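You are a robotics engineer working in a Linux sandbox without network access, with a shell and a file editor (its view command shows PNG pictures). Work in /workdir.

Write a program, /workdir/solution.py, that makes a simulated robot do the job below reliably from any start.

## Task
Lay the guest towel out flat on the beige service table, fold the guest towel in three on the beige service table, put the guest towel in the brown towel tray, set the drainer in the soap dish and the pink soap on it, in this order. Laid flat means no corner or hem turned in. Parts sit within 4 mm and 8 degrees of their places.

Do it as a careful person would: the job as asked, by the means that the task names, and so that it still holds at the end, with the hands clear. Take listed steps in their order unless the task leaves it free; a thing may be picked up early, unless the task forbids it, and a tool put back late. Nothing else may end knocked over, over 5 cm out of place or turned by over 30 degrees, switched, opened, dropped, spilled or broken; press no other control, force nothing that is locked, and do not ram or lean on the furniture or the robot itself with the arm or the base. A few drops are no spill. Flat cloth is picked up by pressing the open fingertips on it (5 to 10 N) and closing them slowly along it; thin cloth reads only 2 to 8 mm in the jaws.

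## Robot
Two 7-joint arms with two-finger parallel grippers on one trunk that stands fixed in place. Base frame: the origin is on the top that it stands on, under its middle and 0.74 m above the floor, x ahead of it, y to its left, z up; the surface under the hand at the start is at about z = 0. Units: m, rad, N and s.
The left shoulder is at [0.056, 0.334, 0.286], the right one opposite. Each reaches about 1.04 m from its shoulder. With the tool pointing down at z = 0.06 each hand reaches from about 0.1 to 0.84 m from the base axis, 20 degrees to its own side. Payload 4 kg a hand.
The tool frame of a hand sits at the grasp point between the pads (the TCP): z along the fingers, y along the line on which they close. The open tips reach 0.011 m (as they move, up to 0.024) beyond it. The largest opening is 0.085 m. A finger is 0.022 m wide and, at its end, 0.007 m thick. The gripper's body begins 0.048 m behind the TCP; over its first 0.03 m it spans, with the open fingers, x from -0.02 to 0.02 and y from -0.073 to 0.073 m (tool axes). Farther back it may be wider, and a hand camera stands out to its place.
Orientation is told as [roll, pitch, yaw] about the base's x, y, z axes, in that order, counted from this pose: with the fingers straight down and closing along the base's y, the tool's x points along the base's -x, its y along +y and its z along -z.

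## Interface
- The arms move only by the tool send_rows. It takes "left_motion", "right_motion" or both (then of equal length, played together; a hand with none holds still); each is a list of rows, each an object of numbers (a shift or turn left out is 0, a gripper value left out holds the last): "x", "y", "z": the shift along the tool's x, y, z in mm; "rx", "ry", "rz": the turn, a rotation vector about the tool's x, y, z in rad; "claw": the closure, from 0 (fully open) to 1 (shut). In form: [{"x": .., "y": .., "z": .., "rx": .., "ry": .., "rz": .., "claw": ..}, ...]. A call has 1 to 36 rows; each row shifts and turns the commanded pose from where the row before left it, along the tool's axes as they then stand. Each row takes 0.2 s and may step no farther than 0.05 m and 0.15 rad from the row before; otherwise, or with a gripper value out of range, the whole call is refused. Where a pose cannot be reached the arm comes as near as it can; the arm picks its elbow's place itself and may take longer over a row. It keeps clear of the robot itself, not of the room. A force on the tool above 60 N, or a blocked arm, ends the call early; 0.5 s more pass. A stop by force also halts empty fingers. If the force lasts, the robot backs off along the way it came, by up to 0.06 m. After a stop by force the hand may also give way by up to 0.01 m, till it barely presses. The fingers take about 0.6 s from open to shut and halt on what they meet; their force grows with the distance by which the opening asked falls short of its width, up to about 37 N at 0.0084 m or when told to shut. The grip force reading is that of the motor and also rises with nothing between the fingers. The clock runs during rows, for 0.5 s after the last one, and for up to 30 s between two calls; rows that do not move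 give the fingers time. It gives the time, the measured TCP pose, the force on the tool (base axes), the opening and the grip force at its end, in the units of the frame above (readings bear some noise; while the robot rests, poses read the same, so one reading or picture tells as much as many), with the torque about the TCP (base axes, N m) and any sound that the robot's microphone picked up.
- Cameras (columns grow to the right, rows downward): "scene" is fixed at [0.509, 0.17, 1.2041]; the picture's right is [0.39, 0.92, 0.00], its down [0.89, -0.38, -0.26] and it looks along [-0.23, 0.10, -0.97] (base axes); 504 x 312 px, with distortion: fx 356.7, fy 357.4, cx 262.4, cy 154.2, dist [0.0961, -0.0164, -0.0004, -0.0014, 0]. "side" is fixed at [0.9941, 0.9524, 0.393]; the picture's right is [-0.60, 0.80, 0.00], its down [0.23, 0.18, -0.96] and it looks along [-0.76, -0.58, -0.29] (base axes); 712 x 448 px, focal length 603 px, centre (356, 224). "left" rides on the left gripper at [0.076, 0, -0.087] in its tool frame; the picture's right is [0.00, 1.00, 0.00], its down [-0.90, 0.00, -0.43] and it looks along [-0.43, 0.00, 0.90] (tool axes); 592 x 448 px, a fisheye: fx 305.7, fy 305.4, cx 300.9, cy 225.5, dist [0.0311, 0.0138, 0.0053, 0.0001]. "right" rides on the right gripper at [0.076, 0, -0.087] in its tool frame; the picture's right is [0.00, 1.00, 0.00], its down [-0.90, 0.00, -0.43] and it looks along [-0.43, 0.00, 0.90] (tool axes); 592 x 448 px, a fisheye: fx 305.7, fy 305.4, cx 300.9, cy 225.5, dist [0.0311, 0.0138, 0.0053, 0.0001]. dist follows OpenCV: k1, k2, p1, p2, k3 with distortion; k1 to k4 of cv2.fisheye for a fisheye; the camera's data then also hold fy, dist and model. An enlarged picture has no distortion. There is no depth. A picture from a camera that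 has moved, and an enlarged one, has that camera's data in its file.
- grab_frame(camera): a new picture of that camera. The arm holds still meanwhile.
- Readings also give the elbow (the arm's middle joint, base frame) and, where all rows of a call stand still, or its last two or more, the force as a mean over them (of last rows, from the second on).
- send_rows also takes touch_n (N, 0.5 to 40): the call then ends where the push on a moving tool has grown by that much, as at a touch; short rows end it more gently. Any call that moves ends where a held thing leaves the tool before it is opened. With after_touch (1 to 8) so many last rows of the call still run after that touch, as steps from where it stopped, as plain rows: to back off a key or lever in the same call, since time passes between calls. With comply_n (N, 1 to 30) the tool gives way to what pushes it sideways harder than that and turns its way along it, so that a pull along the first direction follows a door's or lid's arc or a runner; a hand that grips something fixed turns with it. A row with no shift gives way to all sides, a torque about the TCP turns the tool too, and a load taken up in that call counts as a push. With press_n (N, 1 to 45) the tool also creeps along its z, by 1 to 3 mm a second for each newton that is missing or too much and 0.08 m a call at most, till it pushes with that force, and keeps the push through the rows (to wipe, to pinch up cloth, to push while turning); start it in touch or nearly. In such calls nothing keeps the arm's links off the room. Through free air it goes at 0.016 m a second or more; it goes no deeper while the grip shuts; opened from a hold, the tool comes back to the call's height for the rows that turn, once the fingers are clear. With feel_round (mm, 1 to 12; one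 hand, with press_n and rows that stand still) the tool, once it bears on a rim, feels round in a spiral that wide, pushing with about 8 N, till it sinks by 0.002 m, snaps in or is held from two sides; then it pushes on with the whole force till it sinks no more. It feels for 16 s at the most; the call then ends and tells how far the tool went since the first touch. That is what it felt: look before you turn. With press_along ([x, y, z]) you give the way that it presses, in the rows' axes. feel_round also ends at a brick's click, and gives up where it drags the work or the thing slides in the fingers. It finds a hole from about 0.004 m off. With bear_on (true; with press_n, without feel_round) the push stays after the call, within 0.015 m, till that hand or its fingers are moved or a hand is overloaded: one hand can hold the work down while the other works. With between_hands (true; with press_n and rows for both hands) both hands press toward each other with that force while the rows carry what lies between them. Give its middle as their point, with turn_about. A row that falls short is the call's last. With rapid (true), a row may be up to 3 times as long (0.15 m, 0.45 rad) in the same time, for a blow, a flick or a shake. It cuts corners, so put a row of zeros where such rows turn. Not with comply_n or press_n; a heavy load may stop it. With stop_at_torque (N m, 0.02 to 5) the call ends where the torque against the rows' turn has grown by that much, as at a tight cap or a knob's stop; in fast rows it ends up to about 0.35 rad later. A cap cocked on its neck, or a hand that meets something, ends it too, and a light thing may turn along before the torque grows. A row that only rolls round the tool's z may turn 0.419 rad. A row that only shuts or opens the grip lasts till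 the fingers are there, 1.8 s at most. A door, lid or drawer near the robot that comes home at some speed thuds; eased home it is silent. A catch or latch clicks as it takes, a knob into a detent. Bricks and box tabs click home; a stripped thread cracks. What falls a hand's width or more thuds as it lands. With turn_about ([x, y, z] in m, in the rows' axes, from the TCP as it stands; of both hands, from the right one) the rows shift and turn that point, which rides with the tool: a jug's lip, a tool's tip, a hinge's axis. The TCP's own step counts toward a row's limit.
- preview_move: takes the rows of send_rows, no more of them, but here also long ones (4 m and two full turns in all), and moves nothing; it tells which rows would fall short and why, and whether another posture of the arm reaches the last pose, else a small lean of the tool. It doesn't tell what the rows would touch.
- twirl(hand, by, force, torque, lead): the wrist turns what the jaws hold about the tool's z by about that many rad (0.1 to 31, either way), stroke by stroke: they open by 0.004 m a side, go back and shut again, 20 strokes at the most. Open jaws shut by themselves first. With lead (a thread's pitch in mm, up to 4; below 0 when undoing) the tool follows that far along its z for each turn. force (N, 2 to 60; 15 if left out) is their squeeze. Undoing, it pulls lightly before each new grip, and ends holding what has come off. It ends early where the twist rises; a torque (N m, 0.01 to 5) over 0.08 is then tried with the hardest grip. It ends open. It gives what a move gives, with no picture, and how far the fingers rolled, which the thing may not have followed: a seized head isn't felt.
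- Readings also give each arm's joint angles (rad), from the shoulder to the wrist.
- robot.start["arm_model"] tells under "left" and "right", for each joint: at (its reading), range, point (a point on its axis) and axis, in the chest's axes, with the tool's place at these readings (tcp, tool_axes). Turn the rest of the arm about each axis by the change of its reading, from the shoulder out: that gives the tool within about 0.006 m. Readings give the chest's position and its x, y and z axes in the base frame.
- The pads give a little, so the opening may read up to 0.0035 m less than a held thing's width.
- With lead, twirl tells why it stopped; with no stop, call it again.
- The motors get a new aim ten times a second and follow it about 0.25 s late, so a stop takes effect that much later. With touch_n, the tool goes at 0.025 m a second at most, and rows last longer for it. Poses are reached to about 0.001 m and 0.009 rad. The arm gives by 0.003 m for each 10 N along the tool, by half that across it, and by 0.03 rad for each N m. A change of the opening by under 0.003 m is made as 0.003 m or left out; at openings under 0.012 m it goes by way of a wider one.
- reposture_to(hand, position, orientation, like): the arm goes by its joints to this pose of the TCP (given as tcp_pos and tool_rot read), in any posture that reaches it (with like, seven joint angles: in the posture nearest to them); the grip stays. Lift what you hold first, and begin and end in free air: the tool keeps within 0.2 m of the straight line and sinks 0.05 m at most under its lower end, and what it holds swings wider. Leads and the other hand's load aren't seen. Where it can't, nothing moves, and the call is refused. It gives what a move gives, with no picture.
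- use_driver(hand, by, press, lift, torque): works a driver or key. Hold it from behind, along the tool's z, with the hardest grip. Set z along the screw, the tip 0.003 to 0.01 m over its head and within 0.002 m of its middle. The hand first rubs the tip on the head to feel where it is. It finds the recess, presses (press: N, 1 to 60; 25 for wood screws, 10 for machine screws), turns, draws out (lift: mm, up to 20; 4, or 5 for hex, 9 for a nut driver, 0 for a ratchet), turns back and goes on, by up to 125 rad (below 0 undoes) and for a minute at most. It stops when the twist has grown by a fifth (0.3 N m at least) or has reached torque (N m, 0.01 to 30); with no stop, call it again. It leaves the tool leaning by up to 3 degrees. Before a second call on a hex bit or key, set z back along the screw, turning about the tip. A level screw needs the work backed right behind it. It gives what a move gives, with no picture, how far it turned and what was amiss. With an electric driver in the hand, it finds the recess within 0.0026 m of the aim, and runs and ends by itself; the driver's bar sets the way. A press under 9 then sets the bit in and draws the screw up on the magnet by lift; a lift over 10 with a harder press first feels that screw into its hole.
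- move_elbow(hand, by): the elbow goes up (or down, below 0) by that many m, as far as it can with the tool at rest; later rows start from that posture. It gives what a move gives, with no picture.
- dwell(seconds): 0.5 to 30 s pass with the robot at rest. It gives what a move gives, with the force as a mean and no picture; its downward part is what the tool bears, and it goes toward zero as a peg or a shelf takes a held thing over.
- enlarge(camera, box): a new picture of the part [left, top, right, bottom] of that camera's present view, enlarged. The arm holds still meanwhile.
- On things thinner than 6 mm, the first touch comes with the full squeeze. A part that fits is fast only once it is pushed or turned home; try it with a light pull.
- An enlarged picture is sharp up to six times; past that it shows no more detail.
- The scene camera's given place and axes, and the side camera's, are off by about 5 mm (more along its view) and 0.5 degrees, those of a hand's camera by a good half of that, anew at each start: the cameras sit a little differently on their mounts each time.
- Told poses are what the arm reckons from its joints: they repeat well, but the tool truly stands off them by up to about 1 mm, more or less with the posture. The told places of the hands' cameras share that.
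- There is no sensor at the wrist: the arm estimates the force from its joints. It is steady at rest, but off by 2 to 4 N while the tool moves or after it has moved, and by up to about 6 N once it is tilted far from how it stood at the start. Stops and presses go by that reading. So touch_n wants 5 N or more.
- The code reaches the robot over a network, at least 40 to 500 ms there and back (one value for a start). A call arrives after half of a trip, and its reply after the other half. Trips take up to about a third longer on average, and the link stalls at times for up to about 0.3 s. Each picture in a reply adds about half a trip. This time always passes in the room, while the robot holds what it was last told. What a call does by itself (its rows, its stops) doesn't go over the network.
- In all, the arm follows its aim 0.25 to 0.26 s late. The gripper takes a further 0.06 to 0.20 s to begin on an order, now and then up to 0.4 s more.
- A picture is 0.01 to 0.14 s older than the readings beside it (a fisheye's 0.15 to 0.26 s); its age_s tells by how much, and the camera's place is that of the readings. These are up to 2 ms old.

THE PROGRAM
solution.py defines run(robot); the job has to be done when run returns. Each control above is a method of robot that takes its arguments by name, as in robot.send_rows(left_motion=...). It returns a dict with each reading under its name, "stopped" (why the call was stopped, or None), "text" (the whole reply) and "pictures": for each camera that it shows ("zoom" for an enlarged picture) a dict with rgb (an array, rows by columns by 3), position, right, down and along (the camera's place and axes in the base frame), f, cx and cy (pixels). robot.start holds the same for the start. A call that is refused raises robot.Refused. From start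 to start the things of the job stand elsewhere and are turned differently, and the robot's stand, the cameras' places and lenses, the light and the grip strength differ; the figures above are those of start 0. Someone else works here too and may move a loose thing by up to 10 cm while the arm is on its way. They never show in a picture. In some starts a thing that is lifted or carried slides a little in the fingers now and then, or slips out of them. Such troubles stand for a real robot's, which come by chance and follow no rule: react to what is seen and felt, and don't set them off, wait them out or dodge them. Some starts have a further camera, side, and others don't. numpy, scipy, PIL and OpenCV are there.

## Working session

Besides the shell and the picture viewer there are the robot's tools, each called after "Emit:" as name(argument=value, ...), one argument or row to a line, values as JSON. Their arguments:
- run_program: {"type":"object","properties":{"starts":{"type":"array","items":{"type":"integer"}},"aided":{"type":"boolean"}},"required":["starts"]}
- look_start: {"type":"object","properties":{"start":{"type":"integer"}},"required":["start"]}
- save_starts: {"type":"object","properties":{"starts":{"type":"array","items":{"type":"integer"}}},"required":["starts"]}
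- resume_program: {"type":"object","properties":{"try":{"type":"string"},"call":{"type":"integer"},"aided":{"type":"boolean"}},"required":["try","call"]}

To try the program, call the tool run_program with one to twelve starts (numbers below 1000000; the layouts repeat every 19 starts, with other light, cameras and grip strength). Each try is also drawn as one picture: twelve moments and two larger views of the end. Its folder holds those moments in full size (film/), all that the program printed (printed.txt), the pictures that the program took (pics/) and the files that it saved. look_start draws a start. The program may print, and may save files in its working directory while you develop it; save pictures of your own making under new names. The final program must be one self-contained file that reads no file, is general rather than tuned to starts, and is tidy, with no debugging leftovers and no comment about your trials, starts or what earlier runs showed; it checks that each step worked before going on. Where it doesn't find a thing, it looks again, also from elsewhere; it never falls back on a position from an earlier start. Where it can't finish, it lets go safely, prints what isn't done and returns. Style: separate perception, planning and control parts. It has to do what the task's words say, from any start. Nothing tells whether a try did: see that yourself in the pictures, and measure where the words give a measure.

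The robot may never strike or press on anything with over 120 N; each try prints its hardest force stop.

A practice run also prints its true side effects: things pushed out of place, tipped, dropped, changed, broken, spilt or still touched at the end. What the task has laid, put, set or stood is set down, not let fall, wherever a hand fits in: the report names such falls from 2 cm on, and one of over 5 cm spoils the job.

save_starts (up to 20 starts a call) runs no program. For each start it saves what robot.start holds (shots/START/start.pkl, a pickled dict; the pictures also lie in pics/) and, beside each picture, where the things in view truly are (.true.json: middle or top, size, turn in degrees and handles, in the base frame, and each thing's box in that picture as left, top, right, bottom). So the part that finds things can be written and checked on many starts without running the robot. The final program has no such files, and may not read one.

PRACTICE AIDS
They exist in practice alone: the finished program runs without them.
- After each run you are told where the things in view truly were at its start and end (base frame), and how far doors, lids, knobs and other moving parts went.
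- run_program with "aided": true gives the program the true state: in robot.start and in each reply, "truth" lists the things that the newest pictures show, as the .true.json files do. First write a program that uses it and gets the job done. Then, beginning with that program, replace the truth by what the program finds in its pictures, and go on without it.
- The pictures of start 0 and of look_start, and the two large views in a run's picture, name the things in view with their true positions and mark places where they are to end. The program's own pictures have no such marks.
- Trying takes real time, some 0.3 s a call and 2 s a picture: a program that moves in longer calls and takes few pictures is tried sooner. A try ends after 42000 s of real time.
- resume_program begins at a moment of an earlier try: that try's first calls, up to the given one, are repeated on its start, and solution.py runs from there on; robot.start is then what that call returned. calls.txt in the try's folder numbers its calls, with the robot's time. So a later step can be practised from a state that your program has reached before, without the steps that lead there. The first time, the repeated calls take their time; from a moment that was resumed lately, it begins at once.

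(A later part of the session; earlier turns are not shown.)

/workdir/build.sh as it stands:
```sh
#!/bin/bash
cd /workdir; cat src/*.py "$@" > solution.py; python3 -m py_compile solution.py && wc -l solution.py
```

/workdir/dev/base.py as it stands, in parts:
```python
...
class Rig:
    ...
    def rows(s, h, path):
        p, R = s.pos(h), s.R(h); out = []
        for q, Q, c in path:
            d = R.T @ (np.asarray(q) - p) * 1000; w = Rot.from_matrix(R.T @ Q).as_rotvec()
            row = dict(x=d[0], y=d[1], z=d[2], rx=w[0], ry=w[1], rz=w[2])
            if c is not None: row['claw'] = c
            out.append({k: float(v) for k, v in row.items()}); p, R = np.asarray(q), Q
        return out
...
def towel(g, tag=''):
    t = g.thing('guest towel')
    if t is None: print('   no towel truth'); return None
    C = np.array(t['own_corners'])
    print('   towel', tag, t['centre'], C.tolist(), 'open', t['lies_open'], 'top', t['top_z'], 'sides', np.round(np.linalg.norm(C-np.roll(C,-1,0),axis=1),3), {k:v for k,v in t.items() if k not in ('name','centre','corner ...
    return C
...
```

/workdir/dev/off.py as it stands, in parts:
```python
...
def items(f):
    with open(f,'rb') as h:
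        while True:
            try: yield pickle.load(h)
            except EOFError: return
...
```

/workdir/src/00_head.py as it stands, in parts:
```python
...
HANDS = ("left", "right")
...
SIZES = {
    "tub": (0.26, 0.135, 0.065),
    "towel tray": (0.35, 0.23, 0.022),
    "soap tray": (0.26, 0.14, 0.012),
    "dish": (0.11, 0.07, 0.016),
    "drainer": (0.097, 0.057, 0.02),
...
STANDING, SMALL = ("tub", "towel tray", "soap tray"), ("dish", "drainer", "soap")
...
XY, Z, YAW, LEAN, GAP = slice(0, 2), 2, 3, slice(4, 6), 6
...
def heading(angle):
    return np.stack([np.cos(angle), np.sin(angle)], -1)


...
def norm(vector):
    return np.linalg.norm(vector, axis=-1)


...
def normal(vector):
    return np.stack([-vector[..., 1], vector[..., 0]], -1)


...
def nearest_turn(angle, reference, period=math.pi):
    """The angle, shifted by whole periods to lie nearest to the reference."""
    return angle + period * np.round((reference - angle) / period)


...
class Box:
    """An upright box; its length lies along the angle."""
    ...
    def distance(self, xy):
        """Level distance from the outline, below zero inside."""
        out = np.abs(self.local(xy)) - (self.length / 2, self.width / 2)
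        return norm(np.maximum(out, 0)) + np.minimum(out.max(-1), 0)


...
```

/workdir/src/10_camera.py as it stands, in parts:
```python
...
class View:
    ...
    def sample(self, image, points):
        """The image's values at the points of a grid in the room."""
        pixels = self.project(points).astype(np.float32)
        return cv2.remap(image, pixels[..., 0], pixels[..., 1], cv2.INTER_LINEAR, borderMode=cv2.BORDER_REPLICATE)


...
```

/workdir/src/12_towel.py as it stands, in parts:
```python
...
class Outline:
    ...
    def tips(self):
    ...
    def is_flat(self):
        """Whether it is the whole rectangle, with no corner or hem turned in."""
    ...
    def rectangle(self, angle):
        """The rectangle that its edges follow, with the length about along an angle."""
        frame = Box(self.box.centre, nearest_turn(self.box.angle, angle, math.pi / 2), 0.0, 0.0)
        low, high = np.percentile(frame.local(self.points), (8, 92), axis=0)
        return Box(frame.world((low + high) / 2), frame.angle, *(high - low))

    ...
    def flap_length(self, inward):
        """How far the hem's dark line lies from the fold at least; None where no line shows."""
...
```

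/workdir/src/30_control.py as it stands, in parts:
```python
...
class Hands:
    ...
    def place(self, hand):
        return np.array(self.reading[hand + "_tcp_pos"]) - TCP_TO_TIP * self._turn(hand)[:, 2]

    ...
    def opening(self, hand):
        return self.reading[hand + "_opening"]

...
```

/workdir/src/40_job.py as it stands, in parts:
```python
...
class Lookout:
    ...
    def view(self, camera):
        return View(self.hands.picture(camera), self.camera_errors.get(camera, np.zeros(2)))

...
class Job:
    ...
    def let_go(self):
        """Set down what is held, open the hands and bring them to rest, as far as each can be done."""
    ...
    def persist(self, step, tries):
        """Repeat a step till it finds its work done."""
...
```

```bash
cd /workdir && cat dev/off.py dev/r4.py tools/tops.py tools/mont.py; nproc; ls runs | tail -20
```

```text
import glob,json,sys,time,pickle
src=''.join(open(f).read() for f in sorted(glob.glob('/workdir/src/*.py'))); exec(compile(src,'sol','exec'))
np.set_printoptions(precision=3,suppress=True,linewidth=170)
def load(f):
    p=json.load(open(f[:-4]+'.json')); p['rgb']=cv2.imread(f)[:,:,::-1]; return View(p)
def boxes_from(T):
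    out={}
    for t in T:
        n=t['name']
        if n=='laundry tub': out['tub']=Box(np.array(t['centre'][:2]),math.radians(t['yaw']-90),0.26,0.135,0.065)
        if n=='towel tray': out['towel tray']=Box(np.array(t['top'][:2]),math.radians(t['yaw']-90),0.35,0.23,0.022)
        if n=='soap tray': out['soap tray']=Box(np.array(t['centre'][:2]),math.radians(t['yaw']),0.26,0.14,0.012)
        for a,b in (('soap dish','dish'),('soap drainer','drainer'),('guest soap','soap')):
            if n==a: out[b]=Box(np.array(t['centre'][:2]),math.radians(t['yaw']),*SIZES[b][:2],t.get('foot_top_z',[0,0.004+SIZES[b][2]])[1])
    return out
def truth(s):
    B=boxes_from([t for f in glob.glob(f'/workdir/shots/{s}/pics/*.true.json') for t in json.load(open(f))['things']])
    if 'dish' not in B:
        d,q=B['drainer'],B['soap']; B['dish']=Box(d.centre+0.094*unit(d.centre-q.centre),d.angle,0.11,0.07,0.02)
    return B
class FakeHands:
    def __init__(s,start):
        s.robot=type('R',(),{'start':start}); s.aim={h:rest_pose(h) for h in HANDS}; s.q={}
    def joints(s,h): return s.q[h]
def planner(s):
    h=FakeHands(pickle.load(open(f'/workdir/shots/{s}/start.pkl','rb'))); p=Planner(h,truth(s)); h.q=dict(p.rest_joints); return p
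def outline_of(corners):
    P=ring(corners,0.001)
    if cross(P,np.roll(P,-1,0)).sum()<0: P=P[::-1]
    return Outline(P,np.ones(len(P),bool),None)
def items(f):
    with open(f,'rb') as h:
        while True:
            try: yield pickle.load(h)
            except EOFError: return
def looks(run,starts=None):
    """(start, call, truth, held, view) for each towel look"""
    for d in sorted(glob.glob(f'/workdir/runs/{run:03d}_*')):
        s=int(d.split('start')[-1])
        if starts and s not in starts: continue
        calls=[l.split() for l in open(d+'/calls.txt') if l[0].isdigit()]
        grabs=[int(c[0]) for c in calls if c[3]=='grab_frame']
        F=[f for f in sorted(glob.glob(d+'/pics/*.png')) if not f.split('/')[-1].startswith('000') and 'zoom' not in f]
        for it in items(d+'/data.pkl'):
            if it[0]=='see': yield s,it[1],it[3],it[4],F[grabs.index(it[1])]
PREV = {}
def shot(job, hand, tag, box=None):
    v = job.view(hand); keep('pic', tag, CALLS[0], hand, {k: dict(t) for k, t in TRUTH.items()}, job.hands.aim[hand].copy(), None)
    if box is not None:
        px = v.project(at_height(box.corners(0.02), box.top))
        job.hands.enlargement(hand, np.clip(np.r_[px.min(0), px.max(0)], 0, [591,447,591,447])); keep('zoom', tag, CALLS[0])
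    T = {k: np.r_[t['centre'], t.get('yaw', 0) % 180 * 0, t.get('tilt', 0)] for k, t in TRUTH.items() if 'centre' in t}
    for k in T:
        if k in PREV and norm((T[k]-PREV[k])[:2]) > 0.004 and not (job.hands.holds(hand) and tag.split()[0] in k.split()[-1]): log('EVENT moved', k, 'at', tag, T[k]-PREV[k])
    PREV.update(T)
    if job.hands.holds(hand):
        k = 'soap drainer' if tag.startswith('drainer') else 'guest soap'; log('HELD', tag, (tool_axes(job.hands.aim[hand]).T @ (T[k][:3]-job.hands.place(hand))*1e3).round(), TRUTH[k]['tilt'], job.hands.reading[hand+'_grasp_force'])
    log(tag, CALLS[0], {k: (b.centre, round(math.degrees(b.angle))) for k, b in true_boxes().items() if k in ('dish','drainer','soap')})
def close_look(job, box, yaws, hands=HANDS):
    lean = np.array([0, -0.15, 0.15, -0.3, 0.3]); opts = []
    for hand in hands:
        y = np.repeat(yaws(hand), 5); l = np.tile(lean, len(y)//5)
        P = viewing_pose(at_height(box.centre, box.top), CLOSE_VIEW, y, OPEN, l[:, None]*heading(y))
        opts.append(({'approach': job.planner._approach({hand: P}), 'camera': stage(**{hand: [P]})}, 3*np.abs(l)))
    plan = job.planner._choose(opts); job.hands.move(plan['approach']); return next(iter(plan['camera']))
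def run(robot):
    try: run0(robot)
    except Setback as e: log("EVENT", e)
def run0(robot):
    note_truth(robot.start)
    job = Job(robot); H = job.hands; job.get_ready(); shot(job, 'left', 'rest'); shot(job, 'right', 'rest'); job.view('scene'); job.things.update(true_boxes())
    for n in ('towel tray', 'tub', 'soap tray'):
        plan = job.planner.look(ring(job.things[n].corners(0.04))); H.move(plan['approach']); shot(job, *plan['camera'], n)
    B = true_boxes()
    hand = close_look(job, B['dish'], lambda h: easy_yaw(h, B['dish'].centre)+np.array([math.pi/2])); shot(job, hand, 'cal1', true_boxes()['dish'])
    y = H.aim[hand][YAW]; close_look(job, B['dish'], lambda h: np.array([y-math.pi]), [hand]); shot(job, hand, 'cal2', true_boxes()['dish'])
    for name, base, depth, top in (('drainer', 'dish', 0.013, 0.034), ('soap', 'drainer', 0.017, 0.051)):
        b = true_boxes()[name]
        close_look(job, b, lambda h: nearest_turn(b.angle, easy_yaw(h, b.centre))+np.array([0.0]), [hand]); shot(job, hand, name, true_boxes()[name])
        b = true_boxes()[name]; now = H.aim[hand]; yaw = nearest_turn(b.angle, now[YAW]); g = pose(b.centre, b.top-depth, yaw, b.width+0.016, now[LEAN])
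        H.move({hand: [altered(g, z=b.top+0.02)]}); shot(job, hand, name+' over')
        H.move({hand: g}, 0.012); H.set_gap([hand], 0.0); log('  grip', H.opening(hand), H.reading[hand+'_grasp_force'], H.place(hand)-g[:3], H.reading[hand+'_wrist_force'])
        g = H.aim[hand].copy(); up = top+0.012-b.top; H.move({hand: altered(g, rise=up)}); shot(job, hand, name+' lifted')
        t = replace(true_boxes()[base], top=top); p = moved_with(g, b, t, nearest_turn(t.angle-b.angle, 0.0))
        v = viewing_pose(at_height(t.centre, t.top), 0.13, p[YAW], 0.0, p[LEAN]); H.move({hand: altered(v, z=p[Z]+0.012)}); shot(job, hand, name+' carried')
        t = replace(true_boxes()[base], top=top); p = moved_with(g, b, t, nearest_turn(t.angle-b.angle, 0.0))
        H.move({hand: altered(p, rise=0.01)}); shot(job, hand, name+' above')
        r = H.feel({hand: altered(p, rise=-0.008)}); log('  touch', r, H.place(hand)-p[:3], H.reading[hand+'_wrist_force'])
        H.set_gap([hand], b.width+0.012); H.move({hand: altered(H.aim[hand], z=HOVER)})
        close_look(job, true_boxes()[base], lambda h: np.array([p[YAW]]), [hand]); shot(job, hand, name+' done', true_boxes()['dish'])
import sys,glob,os; sys.path.insert(0,os.path.dirname(__file__))
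from mont import *
# tops.py run width first last [starts]
run,w,a,b=sys.argv[1],int(sys.argv[2]),int(sys.argv[3]),int(sys.argv[4])
D=sorted(glob.glob(f'/workdir/runs/{int(run):03d}_*'),key=lambda d:int(d.split('start')[-1]))
if len(sys.argv)>5: D=[d for d in D if d.split('start')[-1] in sys.argv[5:]]
rows=[sorted(glob.glob(d+'/top_*.jpg'))[a:b if b else None] for d in D]
n=max(map(len,rows)); blank=np.zeros((400,400,3),np.uint8)
ims=[cv2.imread(r[i]) if i<len(r) else blank for r in rows for i in range(n)]
cv2.imwrite('/workdir/view/m.jpg',montage(ims,n*max(1,1900//(n*w)),w),[1,88])
import cv2, numpy as np
def montage(imgs, cols, w=None, labels=None):
    if w is None: w=imgs[0].shape[1]
    out=[]
    h=int(round(imgs[0].shape[0]*w/imgs[0].shape[1]))
    for k,im in enumerate(imgs):
        if im.ndim==2: im=cv2.cvtColor(im,cv2.COLOR_GRAY2BGR)
        s=min(w/im.shape[1],h/im.shape[0])
        r=cv2.resize(im,(int(im.shape[1]*s),int(im.shape[0]*s)),interpolation=cv2.INTER_AREA if s<1 else cv2.INTER_CUBIC)
        c=np.zeros((h,w,3),np.uint8); c[:r.shape[0],:r.shape[1]]=r
        if labels is not None: cv2.putText(c,str(labels[k]),(4,16),0,0.5,(0,255,255),1)
        out.append(c)
    while len(out)%cols: out.append(np.zeros_like(out[0]))
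    return np.vstack([np.hstack(out[i:i+cols]) for i in range(0,len(out),cols)])
2
014_start6
014_start8
015_start0
015_start1
015_start2
015_start5
015_start8
015_start9
016_start19
016_start22
016_start23
016_start25
016_start26
016_start29
016_start30
016_start31
016_start33
016_start35
016_start37
016_start9
```

```bash
cd /workdir && cp dev/dbg.py dev/dbg_old.py && cat > dev/dbg.py <<'EOF'


import os, time, json, pickle, traceback
np.set_printoptions(precision=3, suppress=True, linewidth=170)
T0 = time.time()
START = int(os.getcwd().split('start')[-1]) if 'start' in os.getcwd() else -1
TRUTH = {}
CALLS = [0]
LAST = {'C': np.zeros((4, 3))}
def log(*a):
    with open('log.txt', 'a') as f: print(*a, file=f)
def keep(*a):
    with open('data.pkl', 'ab') as f: pickle.dump(a, f)
def note_truth(reply):
    T = reply.get('truth') or []
    for t in (T['things'] if isinstance(T, dict) else T): TRUTH[t['name']] = t
def hook(cls, name):
    def deco(f):
        old = getattr(cls, name)
        setattr(cls, name, lambda self, *a, **k: f(old, self, *a, **k))
    return deco
@hook(Hands, '_call')
def _(old, self, name, **kw):
    reply = old(self, name, **kw); CALLS[0] += 1; note_truth(reply); return reply
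@hook(Job, '__init__')
def _(old, self, robot):
    note_truth(robot.start); old(self, robot); LAST['job'] = self
def true_boxes():
    out = {}
    for n, t in TRUTH.items():
        if n=='laundry tub': out['tub']=Box(np.array(t['centre'][:2]),math.radians(t['yaw']-90),0.26,0.135,0.065)
        if n=='towel tray': out['towel tray']=Box(np.array(t['top'][:2]),math.radians(t['yaw']-90),0.35,0.23,0.022)
        if n=='soap tray': out['soap tray']=Box(np.array(t['centre'][:2]),math.radians(t['yaw']),0.26,0.14,0.012)
        for a,b in (('soap dish','dish'),('soap drainer','drainer'),('guest soap','soap')):
            if n==a: out[b]=Box(np.array(t['centre'][:2]),math.radians(t['yaw']),*SIZES[b][:2],t.get('foot_top_z',[0,0.004+SIZES[b][2]])[1])
    return out
def err(box, name):
    t = true_boxes().get(name)
    if t is None or box is None: return None
    return f"err mm {(box.centre-t.centre)*1e3} deg {math.degrees(nearest_turn(box.angle-t.angle,0)):.1f} top {(box.top-t.top)*1e3:.1f}"
def top_picture(view, centre, half=0.3, res=0.0015):
    n = int(2*half/res); X, Y = np.meshgrid(centre[0]+half-res*np.arange(n), centre[1]+half-res*np.arange(n), indexing='ij')
    im = view.sample(view.rgb, np.stack([X, Y, 0*X+0.005], -1))[..., ::-1].astype(np.uint8).copy()
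    return im, lambda p: (int(round((centre[1]+half-p[1])/res)), int(round((centre[0]+half-p[0])/res)))
def save_top():
    cv2.imwrite(f"top_{LAST['n']:02d}.jpg", LAST['im'])
_find_box0 = find_box
def find_box(view, name, shape, reach):
    box, match = _find_box0(view, name, shape, reach)
    log(f"   find [{CALLS[0]}] {name} h {view.place[2]:.2f} match {match:.2f}", box.centre, err(box, name)); keep('find', CALLS[0], name, (shape.centre, shape.angle, shape.top), reach, dict(TRUTH))
    return box, match
@hook(Lookout, 'locate')
def _(old, self, name):
    b = old(self, name); log(f"LOCATE [{CALLS[0]}] {name}", b.centre, err(b, name)); return b
@hook(Lookout, 'inspect')
def _(old, self, hand, name):
    b = old(self, hand, name); log(f"INSPECT [{CALLS[0]}] t={self.hands.reading['t']} {name}", err(b, name), self.camera_errors); return b
@hook(Lookout, 'see_towel')
def _(old, self, *a):
    o = old(self, *a); t = TRUTH.get('guest towel', {}); C = np.array(t.get('own_corners', np.zeros((4,3)))); LAST['C'] = C; W = LAST['job'].towel
    log(f"[{CALLS[0]}] t={self.hands.reading['t']} wall={time.time()-T0:.0f} folds {W.folds} area {o.area:.4f} box {o.box.length:.3f}x{o.box.width:.3f}", 'open', t.get('lies_open'), 'top', t.get('top_z'), 'sides', norm(C-np.roll(C,-1,0)), 'cz', C[:,2], 'FLAT' if o.is_flat() else '', {k: round(float(self.things[k].distance(o.points).min()), 3) for k in STANDING} if o.is_flat() else '')
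    LAST['im'], LAST['px'] = top_picture(o.view, o.box.centre); LAST['n'] = LAST.get('n', -1)+1
    for k, c in enumerate(C):
        if t: cv2.circle(LAST['im'], LAST['px'](c), 3, (0,0,255), -1); cv2.putText(LAST['im'], str(k), LAST['px'](c+[0.005,-0.005,0]), 0, 0.45, (0,0,255), 1)
    cv2.putText(LAST['im'], f"s{START} #{CALLS[0]} f{W.folds} {t.get('lies_open','')} {o.box.length:.3f}x{o.box.width:.3f}", (4,16), 0, 0.55, (0,0,0), 2)
    keep('see', CALLS[0], LAST['n'], t, W.last_held, o.points, W.folds, W.inward)
    if not W.folds:
        for tip in o.tips():
            cv2.putText(LAST['im'], f"{tip.crispness:.1f}"[1:], LAST['px'](tip.place-0.02*tip.inward+[-0.006,0.01]), 0, 0.5, (255,0,0), 2)
    save_top(); return o
@hook(TowelWork, '_is_neat')
def _(old, self, towel):
    r = old(self, towel); box = towel.rectangle(self.inward); flap = towel.flap_length(self.inward)
    log(f"     NEAT {r} folds {self.folds} L {box.length:.3f} W {box.width:.3f} dev {np.abs(box.distance(towel.points)).max():.3f} flap {flap} leeway {self.leeway} tray {self.things['towel tray'].distance(towel.points).max():.3f}")
    return r
@hook(TowelWork, '_take_hold')
def _(old, self, towel, grips, plan):
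    for x in grips: cv2.line(LAST['im'], LAST['px'](x.spot-x.gap/2*normal(heading(x.along))), LAST['px'](x.spot+x.gap/2*normal(heading(x.along))), (255,0,255) if 'pull' in plan else (0,255,255), 2)
    save_top(); log('     take', 'corner dist', [norm(LAST['C'][:, :2]-x.spot).min().round(3).item() for x in grips], {h[0]: (p[0,:6], plan['carry'][h][-1,:6]) for h, p in plan['touch'].items()})
    plan = old(self, towel, grips, plan)
    log('     lifted', [(self.hands.opening(h), self.hands.reading[h+'_grasp_force']) for h in plan['touch']]); return plan
for _name in ('_fold', '_spread', '_stow', '_bring_within_reach'):
    @hook(TowelWork, _name)
    def _(old, self, *a, _name=_name):
        log('  >', _name, f'[{CALLS[0]}]'); return old(self, *a)
@hook(SoapWork, '_transfer')
def _(old, self, name, place, **k):
    log('  > transfer', name, k, f'[{CALLS[0]}]'); old(self, name, place, **k)
@hook(SoapWork, '_grip')
def _(old, self, name, plan):
    h = self.hand; log('     grip plan', plan['touch'][h][0], 'put', plan['put'][h][0]); old(self, name, plan)
    log('     gripped', self.hands.opening(h), self.hands.reading[h+'_grasp_force'], (self.hands.place(h)-plan['touch'][h][0,:3])*1e3)
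@hook(Hands, 'lower')
def _(old, self, hand, target):
    r = old(self, hand, target); log(f'     lower [{CALLS[0]}] {hand} {r:.4f}', self.reading['stopped'], self.reading[hand+'_wrist_force']); return r
@hook(Hands, 'pinch')
def _(old, self, hands, *a, **k):
    z = [round(float(self.place(h)[Z]),4) for h in hands]; t = self.reading['t']; old(self, hands, *a, **k)
    log(f'     pinch [{CALLS[0]}] touch z', *z, 'dt', round(self.reading['t']-t,1), [(float(self.place(h)[Z].round(4)), self.opening(h), self.reading[h+'_grasp_force']) for h in hands])
@hook(Hands, 'feel')
def _(old, self, ends, *a, **k):
    d = norm(self.place('left')-self.place('right')); r = old(self, ends, *a, **k)
    if min(np.atleast_2d(p)[-1][Z] for p in ends.values()) > 0.1:
        log(f'     pull [{CALLS[0]}] {d:.3f} ->', norm(self.place('left')-self.place('right')).round(3), self.reading['stopped'], [(self.opening(h), self.reading[h+'_wrist_force']) for h in HANDS])
    return r
@hook(Hands, '_send')
def _(old, self, rows, **k):
    op = {h: (self.opening(h), self.reading[h+'_grasp_force']) for h in rows if self.aim[h][GAP] == 0 and rows[h][-1][GAP] > 0}
    if op: log(f'     release [{CALLS[0]}]', op)
    r = old(self, rows, **k); miss = max(norm(p[-1][:3]-self.place(h)) for h, p in rows.items())
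    if not k and (r['stopped'] or miss > 0.004): log(f'     !! [{CALLS[0]}] miss {miss:.3f}', r['stopped'], {h: (p[-1], self.opening(h), self.reading[h+'_wrist_force']) for h, p in rows.items()}, r['text'][:160].replace('\n', ' | '))
    return r
@hook(Hands, 'tighten')
def _(old, self, hands):
    c = CALLS[0]; t = self.reading['t']; old(self, hands)
    if CALLS[0] > c: log('     tighten calls', CALLS[0]-c, 'dt', round(self.reading['t']-t,1), [(self.opening(h), self.reading[h+'_grasp_force']) for h in hands])
@hook(Job, 'let_go')
def _(old, self):
    log(f'LETGO [{CALLS[0]}]', traceback.format_exc().strip().split('\n')[-1], {h: self.hands.opening(h) for h in HANDS}); old(self)
    B = true_boxes()
    if all(k in B for k in SMALL): log('  STATE', {a: ((B[a].centre-B[b].centre)*1e3, round(math.degrees(nearest_turn(B[a].angle-B[b].angle,0)),1), B[a].top) for a, b in (('drainer','dish'),('soap','drainer'))}, 'wall', round(time.time()-T0), 'cpu', round(time.process_time()))
EOF
cat > dev/r5.py <<'EOF'
def run(robot):
    job = Job(robot)
    try:
        print('soap', job.persist(job.survey, 3) and job.persist(job.soap.step, 20))
    finally:
        job.let_go()
EOF
./build.sh dev/dbg.py dev/r5.py
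```

```text
1893 solution.py
```

Emit:
run_program(
  starts=[0,5,8,9,19,30,33,35,37],
  aided=true,
)

```text
start 0: the program ran to its end; ended at 108 s after 68 calls; force stops 0; side effects: none; picture: runs/017_start0/film.png
truly, at the start (base frame, m): guest towel middle [0.077, 0.527, 0.024], its own corners [[0.2, 0.541, 0.007], [0.141, 0.628, 0.007], [-0.047, 0.54, 0.024], [-0.012, 0.42, 0.048]], 27% lying open; beige service table top [0.18, 0.2, 0.0], turned 90.0 degrees; towel tray top [0.324, -0.174, 0.004], turned 96.0 degrees; soap drainer middle [0.43, 0.564, 0.014], turned 180.0 degrees; guest soap middle [0.43, 0.644, 0.015], turned 180.0 degrees; laundry tub middle [0.075, 0.529, 0.033], turned 115.0 degrees; brown towel tray middle [0.324, -0.174, 0.011], turned 96.0 degrees; soap tray middle [0.43, 0.55, 0.006], turned 90.0 degrees
truly, at the end (base frame, m): guest towel middle [0.077, 0.527, 0.024], its own corners [[0.2, 0.541, 0.007], [0.141, 0.628, 0.007], [-0.047, 0.54, 0.024], [-0.012, 0.42, 0.048]], 27% lying open; beige service table top [0.18, 0.2, 0.0], turned 90.0 degrees; towel tray top [0.324, -0.174, 0.004], turned 96.0 degrees; soap drainer middle [0.43, 0.47, 0.019], turned -180.0 degrees; guest soap middle [0.43, 0.47, 0.04], turned -180.0 degrees; soap dish middle [0.43, 0.47, 0.012], turned -180.0 degrees; soap tray middle [0.43, 0.55, 0.006], turned 90.0 degrees; brown towel tray middle [0.324, -0.174, 0.011], turned 96.0 degrees
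soap True

start 5: the program ran to its end; ended at 121 s after 68 calls; force stops 0; side effects: none; picture: runs/017_start5/film.png
truly, at the start (base frame, m): guest towel middle [0.466, 0.4, 0.024], its own corners [[0.482, 0.277, 0.007], [0.568, 0.338, 0.007], [0.476, 0.524, 0.024], [0.357, 0.485, 0.048]], 26% lying open; beige service table top [0.269, 0.085, 0.0], turned 45.0 degrees; towel tray top [0.231, -0.206, 0.004], turned 44.0 degrees; soap drainer middle [0.703, 0.166, 0.014], turned 135.0 degrees; guest soap middle [0.759, 0.222, 0.015], turned 135.0 degrees; laundry tub middle [0.467, 0.401, 0.033], turned 26.0 degrees; brown towel tray middle [0.231, -0.206, 0.011], turned 44.0 degrees; soap dish middle [0.636, 0.099, 0.012], turned 135.0 degrees; soap tray middle [0.693, 0.156, 0.006], turned 45.0 degrees
truly, at the end (base frame, m): guest towel middle [0.466, 0.4, 0.024], its own corners [[0.482, 0.277, 0.007], [0.568, 0.338, 0.007], [0.476, 0.524, 0.024], [0.357, 0.485, 0.048]], 26% lying open; beige service table top [0.269, 0.085, 0.0], turned 45.0 degrees; towel tray top [0.231, -0.206, 0.004], turned 44.0 degrees; soap drainer middle [0.636, 0.1, 0.019], turned 135.0 degrees; guest soap middle [0.636, 0.099, 0.04], turned 135.0 degrees; laundry tub middle [0.467, 0.401, 0.033], turned 26.0 degrees; brown towel tray middle [0.231, -0.206, 0.011], turned 44.0 degrees
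soap True

start 8: the program ran to its end; ended at 114 s after 68 calls; force stops 0; side effects: none; picture: runs/017_start8/film.png
truly, at the start (base frame, m): guest towel middle [0.208, 0.14, 0.024], its own corners [[0.294, 0.052, 0.007], [0.327, 0.151, 0.007], [0.142, 0.246, 0.024], [0.069, 0.145, 0.048]], 27% lying open; beige service table top [0.28, -0.2, 0.0], turned 90.0 degrees; towel tray top [0.464, -0.421, 0.004], turned 87.0 degrees; soap drainer middle [0.53, 0.164, 0.014], turned 180.0 degrees; guest soap middle [0.53, 0.244, 0.015], turned 180.0 degrees; soap dish middle [0.53, 0.07, 0.012], turned 180.0 degrees; soap tray middle [0.53, 0.15, 0.006], turned 90.0 degrees; brown towel tray middle [0.464, -0.421, 0.011], turned 87.0 degrees; laundry tub middle [0.208, 0.143, 0.033], turned 63.0 degrees
truly, at the end (base frame, m): guest towel middle [0.208, 0.14, 0.024], its own corners [[0.294, 0.052, 0.007], [0.327, 0.151, 0.007], [0.142, 0.246, 0.024], [0.069, 0.145, 0.048]], 27% lying open; beige service table top [0.28, -0.2, 0.0], turned 90.0 degrees; towel tray top [0.464, -0.421, 0.004], turned 87.0 degrees; soap drainer middle [0.53, 0.069, 0.019], turned -180.0 degrees; guest soap middle [0.53, 0.07, 0.04], turned -180.0 degrees; brown towel tray middle [0.464, -0.421, 0.011], turned 87.0 degrees; soap tray middle [0.53, 0.15, 0.006], turned 90.0 degrees
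soap True

start 9: the program ran to its end; ended at 104 s after 68 calls; force stops 0; side effects: none; picture: runs/017_start9/film.png
truly, at the start (base frame, m): guest towel middle [0.445, 0.4, 0.024], its own corners [[0.449, 0.276, 0.007], [0.54, 0.328, 0.007], [0.467, 0.522, 0.024], [0.346, 0.496, 0.048]], 27% lying open; beige service table top [0.269, 0.085, 0.0], turned 45.0 degrees; towel tray top [0.193, -0.203, 0.004], turned 46.0 degrees; soap drainer middle [0.703, 0.165, 0.014], turned 135.0 degrees; guest soap middle [0.759, 0.222, 0.015], turned 135.0 degrees; laundry tub middle [0.447, 0.402, 0.033], turned 20.0 degrees; soap dish middle [0.636, 0.099, 0.012], turned 135.0 degrees; brown towel tray middle [0.193, -0.203, 0.011], turned 46.0 degrees; soap tray middle [0.693, 0.156, 0.006], turned 45.0 degrees
truly, at the end (base frame, m): guest towel middle [0.445, 0.4, 0.024], its own corners [[0.449, 0.276, 0.007], [0.54, 0.328, 0.007], [0.467, 0.522, 0.024], [0.346, 0.496, 0.048]], 27% lying open; beige service table top [0.269, 0.085, 0.0], turned 45.0 degrees; towel tray top [0.193, -0.203, 0.004], turned 46.0 degrees; soap drainer middle [0.636, 0.1, 0.019], turned 135.0 degrees; guest soap middle [0.637, 0.099, 0.04], turned 134.0 degrees; laundry tub middle [0.447, 0.402, 0.033], turned 20.0 degrees; brown towel tray middle [0.193, -0.203, 0.011], turned 46.0 degrees
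soap True

start 19: the program ran to its end; ended at 99 s after 68 calls; force stops 0; side effects: none; picture: runs/017_start19/film.png
truly, at the start (base frame, m): guest towel middle [0.077, 0.527, 0.024], its own corners [[0.2, 0.541, 0.007], [0.141, 0.628, 0.007], [-0.047, 0.54, 0.024], [-0.012, 0.42, 0.048]], 27% lying open; beige service table top [0.18, 0.2, 0.0], turned 90.0 degrees; towel tray top [0.324, -0.174, 0.004], turned 96.0 degrees; soap drainer middle [0.43, 0.564, 0.014], turned 180.0 degrees; guest soap middle [0.43, 0.644, 0.015], turned 180.0 degrees; soap dish middle [0.43, 0.47, 0.012], turned 180.0 degrees; soap tray middle [0.43, 0.55, 0.006], turned 90.0 degrees; brown towel tray middle [0.324, -0.174, 0.011], turned 96.0 degrees; laundry tub middle [0.075, 0.529, 0.033], turned 115.0 degrees
truly, at the end (base frame, m): guest towel middle [0.077, 0.527, 0.024], its own corners [[0.2, 0.541, 0.007], [0.141, 0.628, 0.007], [-0.047, 0.54, 0.024], [-0.012, 0.42, 0.048]], 27% lying open; beige service table top [0.18, 0.2, 0.0], turned 90.0 degrees; towel tray top [0.324, -0.174, 0.004], turned 96.0 degrees; soap drainer middle [0.429, 0.469, 0.019], turned -180.0 degrees; guest soap middle [0.429, 0.469, 0.04], turned -180.0 degrees; soap dish middle [0.43, 0.47, 0.012], turned 180.0 degrees; soap tray middle [0.43, 0.55, 0.006], turned 90.0 degrees; brown towel tray middle [0.324, -0.174, 0.011], turned 96.0 degrees
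soap True

start 30: the program ran to its end; ended at 183 s after 110 calls; force stops 0; side effects: none; picture: runs/017_start30/film.png
truly, at the start (base frame, m): guest towel middle [0.351, 0.188, 0.024], its own corners [[0.47, 0.155, 0.007], [0.448, 0.258, 0.007], [0.241, 0.246, 0.024], [0.23, 0.122, 0.048]], 26% lying open; beige service table top [0.33, -0.15, 0.0], turned 90.0 degrees; towel tray top [0.482, -0.439, 0.004], turned 78.0 degrees; soap drainer middle [0.58, 0.214, 0.014], turned 180.0 degrees; guest soap middle [0.58, 0.294, 0.015], turned 180.0 degrees; laundry tub middle [0.35, 0.19, 0.033], turned 93.0 degrees; soap dish middle [0.58, 0.12, 0.012], turned 180.0 degrees; soap tray middle [0.58, 0.2, 0.006], turned 90.0 degrees
truly, at the end (base frame, m): guest towel middle [0.351, 0.188, 0.024], its own corners [[0.47, 0.155, 0.007], [0.448, 0.258, 0.007], [0.241, 0.246, 0.024], [0.23, 0.122, 0.048]], 26% lying open; beige service table top [0.33, -0.15, 0.0], turned 90.0 degrees; towel tray top [0.482, -0.439, 0.004], turned 78.0 degrees; soap drainer middle [0.581, 0.119, 0.019], turned -180.0 degrees; guest soap middle [0.579, 0.118, 0.04], turned -180.0 degrees; brown towel tray middle [0.482, -0.439, 0.011], turned 78.0 degrees; laundry tub middle [0.35, 0.19, 0.033], turned 93.0 degrees; soap tray middle [0.58, 0.2, 0.006], turned 90.0 degrees
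soap True

start 33: the program ran to its end; ended at 110 s after 68 calls; force stops 0; side effects: none; picture: runs/017_start33/film.png
truly, at the start (base frame, m): guest towel middle [0.332, 0.214, 0.024], its own corners [[0.447, 0.168, 0.007], [0.436, 0.273, 0.007], [0.229, 0.283, 0.024], [0.204, 0.161, 0.048]], 26% lying open; beige service table top [0.33, -0.15, 0.0], turned 90.0 degrees; towel tray top [0.498, -0.501, 0.004], turned 100.0 degrees; soap drainer middle [0.58, 0.214, 0.014], turned 180.0 degrees; guest soap middle [0.58, 0.294, 0.015], turned 180.0 degrees; soap dish middle [0.58, 0.12, 0.012], turned 180.0 degrees; soap tray middle [0.58, 0.2, 0.006], turned 90.0 degrees; laundry tub middle [0.331, 0.216, 0.033], turned 87.0 degrees
truly, at the end (base frame, m): guest towel middle [0.332, 0.214, 0.024], its own corners [[0.447, 0.168, 0.007], [0.436, 0.273, 0.007], [0.229, 0.283, 0.024], [0.204, 0.161, 0.048]], 26% lying open; beige service table top [0.33, -0.15, 0.0], turned 90.0 degrees; towel tray top [0.498, -0.501, 0.004], turned 100.0 degrees; soap drainer middle [0.58, 0.12, 0.019], turned -180.0 degrees; guest soap middle [0.58, 0.119, 0.04], turned -180.0 degrees; brown towel tray middle [0.498, -0.501, 0.011], turned 100.0 degrees; laundry tub middle [0.331, 0.216, 0.033], turned 87.0 degrees; soap tray middle [0.58, 0.2, 0.006], turned 90.0 degrees
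soap True

start 35: the program ran to its end; ended at 162 s after 98 calls; force stops 0; side effects: none; picture: runs/017_start35/film.png
truly, at the start (base frame, m): guest towel middle [0.296, 0.195, 0.024], its own corners [[0.419, 0.189, 0.007], [0.376, 0.284, 0.007], [0.176, 0.228, 0.024], [0.192, 0.104, 0.048]], 26% lying open; beige service table top [0.33, -0.15, 0.0], turned 90.0 degrees; towel tray top [0.501, -0.512, 0.004], turned 103.0 degrees; soap drainer middle [0.58, 0.214, 0.014], turned 180.0 degrees; guest soap middle [0.58, 0.294, 0.015], turned 180.0 degrees; soap dish middle [0.58, 0.12, 0.012], turned 180.0 degrees; soap tray middle [0.58, 0.2, 0.006], turned 90.0 degrees; laundry tub middle [0.294, 0.197, 0.033], turned 106.0 degrees
truly, at the end (base frame, m): guest towel middle [0.296, 0.195, 0.024], its own corners [[0.419, 0.189, 0.007], [0.376, 0.284, 0.007], [0.176, 0.228, 0.024], [0.192, 0.104, 0.048]], 26% lying open; beige service table top [0.33, -0.15, 0.0], turned 90.0 degrees; towel tray top [0.501, -0.512, 0.004], turned 103.0 degrees; soap drainer middle [0.579, 0.12, 0.019], turned 179.0 degrees; guest soap middle [0.58, 0.12, 0.04], turned 180.0 degrees; brown towel tray middle [0.501, -0.512, 0.011], turned 103.0 degrees; laundry tub middle [0.294, 0.197, 0.033], turned 106.0 degrees; soap tray middle [0.58, 0.2, 0.006], turned 90.0 degrees
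Trying again: the load slipped out of the fingers
soap True

start 37: the program ran to its end; ended at 96 s after 68 calls; force stops 0; side effects: none; picture: runs/017_start37/film.png
truly, at the start (base frame, m): guest towel middle [0.255, 0.202, 0.024], its own corners [[0.359, 0.136, 0.007], [0.368, 0.241, 0.007], [0.166, 0.289, 0.024], [0.119, 0.174, 0.048]], 26% lying open; beige service table top [0.33, -0.15, 0.0], turned 90.0 degrees; towel tray top [0.495, -0.499, 0.004], turned 98.0 degrees; soap drainer middle [0.58, 0.214, 0.014], turned 180.0 degrees; guest soap middle [0.58, 0.294, 0.015], turned 180.0 degrees; soap tray middle [0.58, 0.2, 0.006], turned 90.0 degrees; laundry tub middle [0.254, 0.205, 0.033], turned 76.0 degrees; soap dish middle [0.58, 0.12, 0.012], turned 180.0 degrees
truly, at the end (base frame, m): guest towel middle [0.255, 0.202, 0.024], its own corners [[0.359, 0.136, 0.007], [0.368, 0.241, 0.007], [0.166, 0.289, 0.024], [0.119, 0.174, 0.048]], 26% lying open; beige service table top [0.33, -0.15, 0.0], turned 90.0 degrees; towel tray top [0.495, -0.499, 0.004], turned 98.0 degrees; soap drainer middle [0.579, 0.118, 0.019], turned 180.0 degrees; guest soap middle [0.578, 0.116, 0.04], turned 180.0 degrees; brown towel tray middle [0.495, -0.499, 0.011], turned 98.0 degrees; laundry tub middle [0.254, 0.205, 0.033], turned 76.0 degrees; soap tray middle [0.58, 0.2, 0.006], turned 90.0 degrees
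soap True
```

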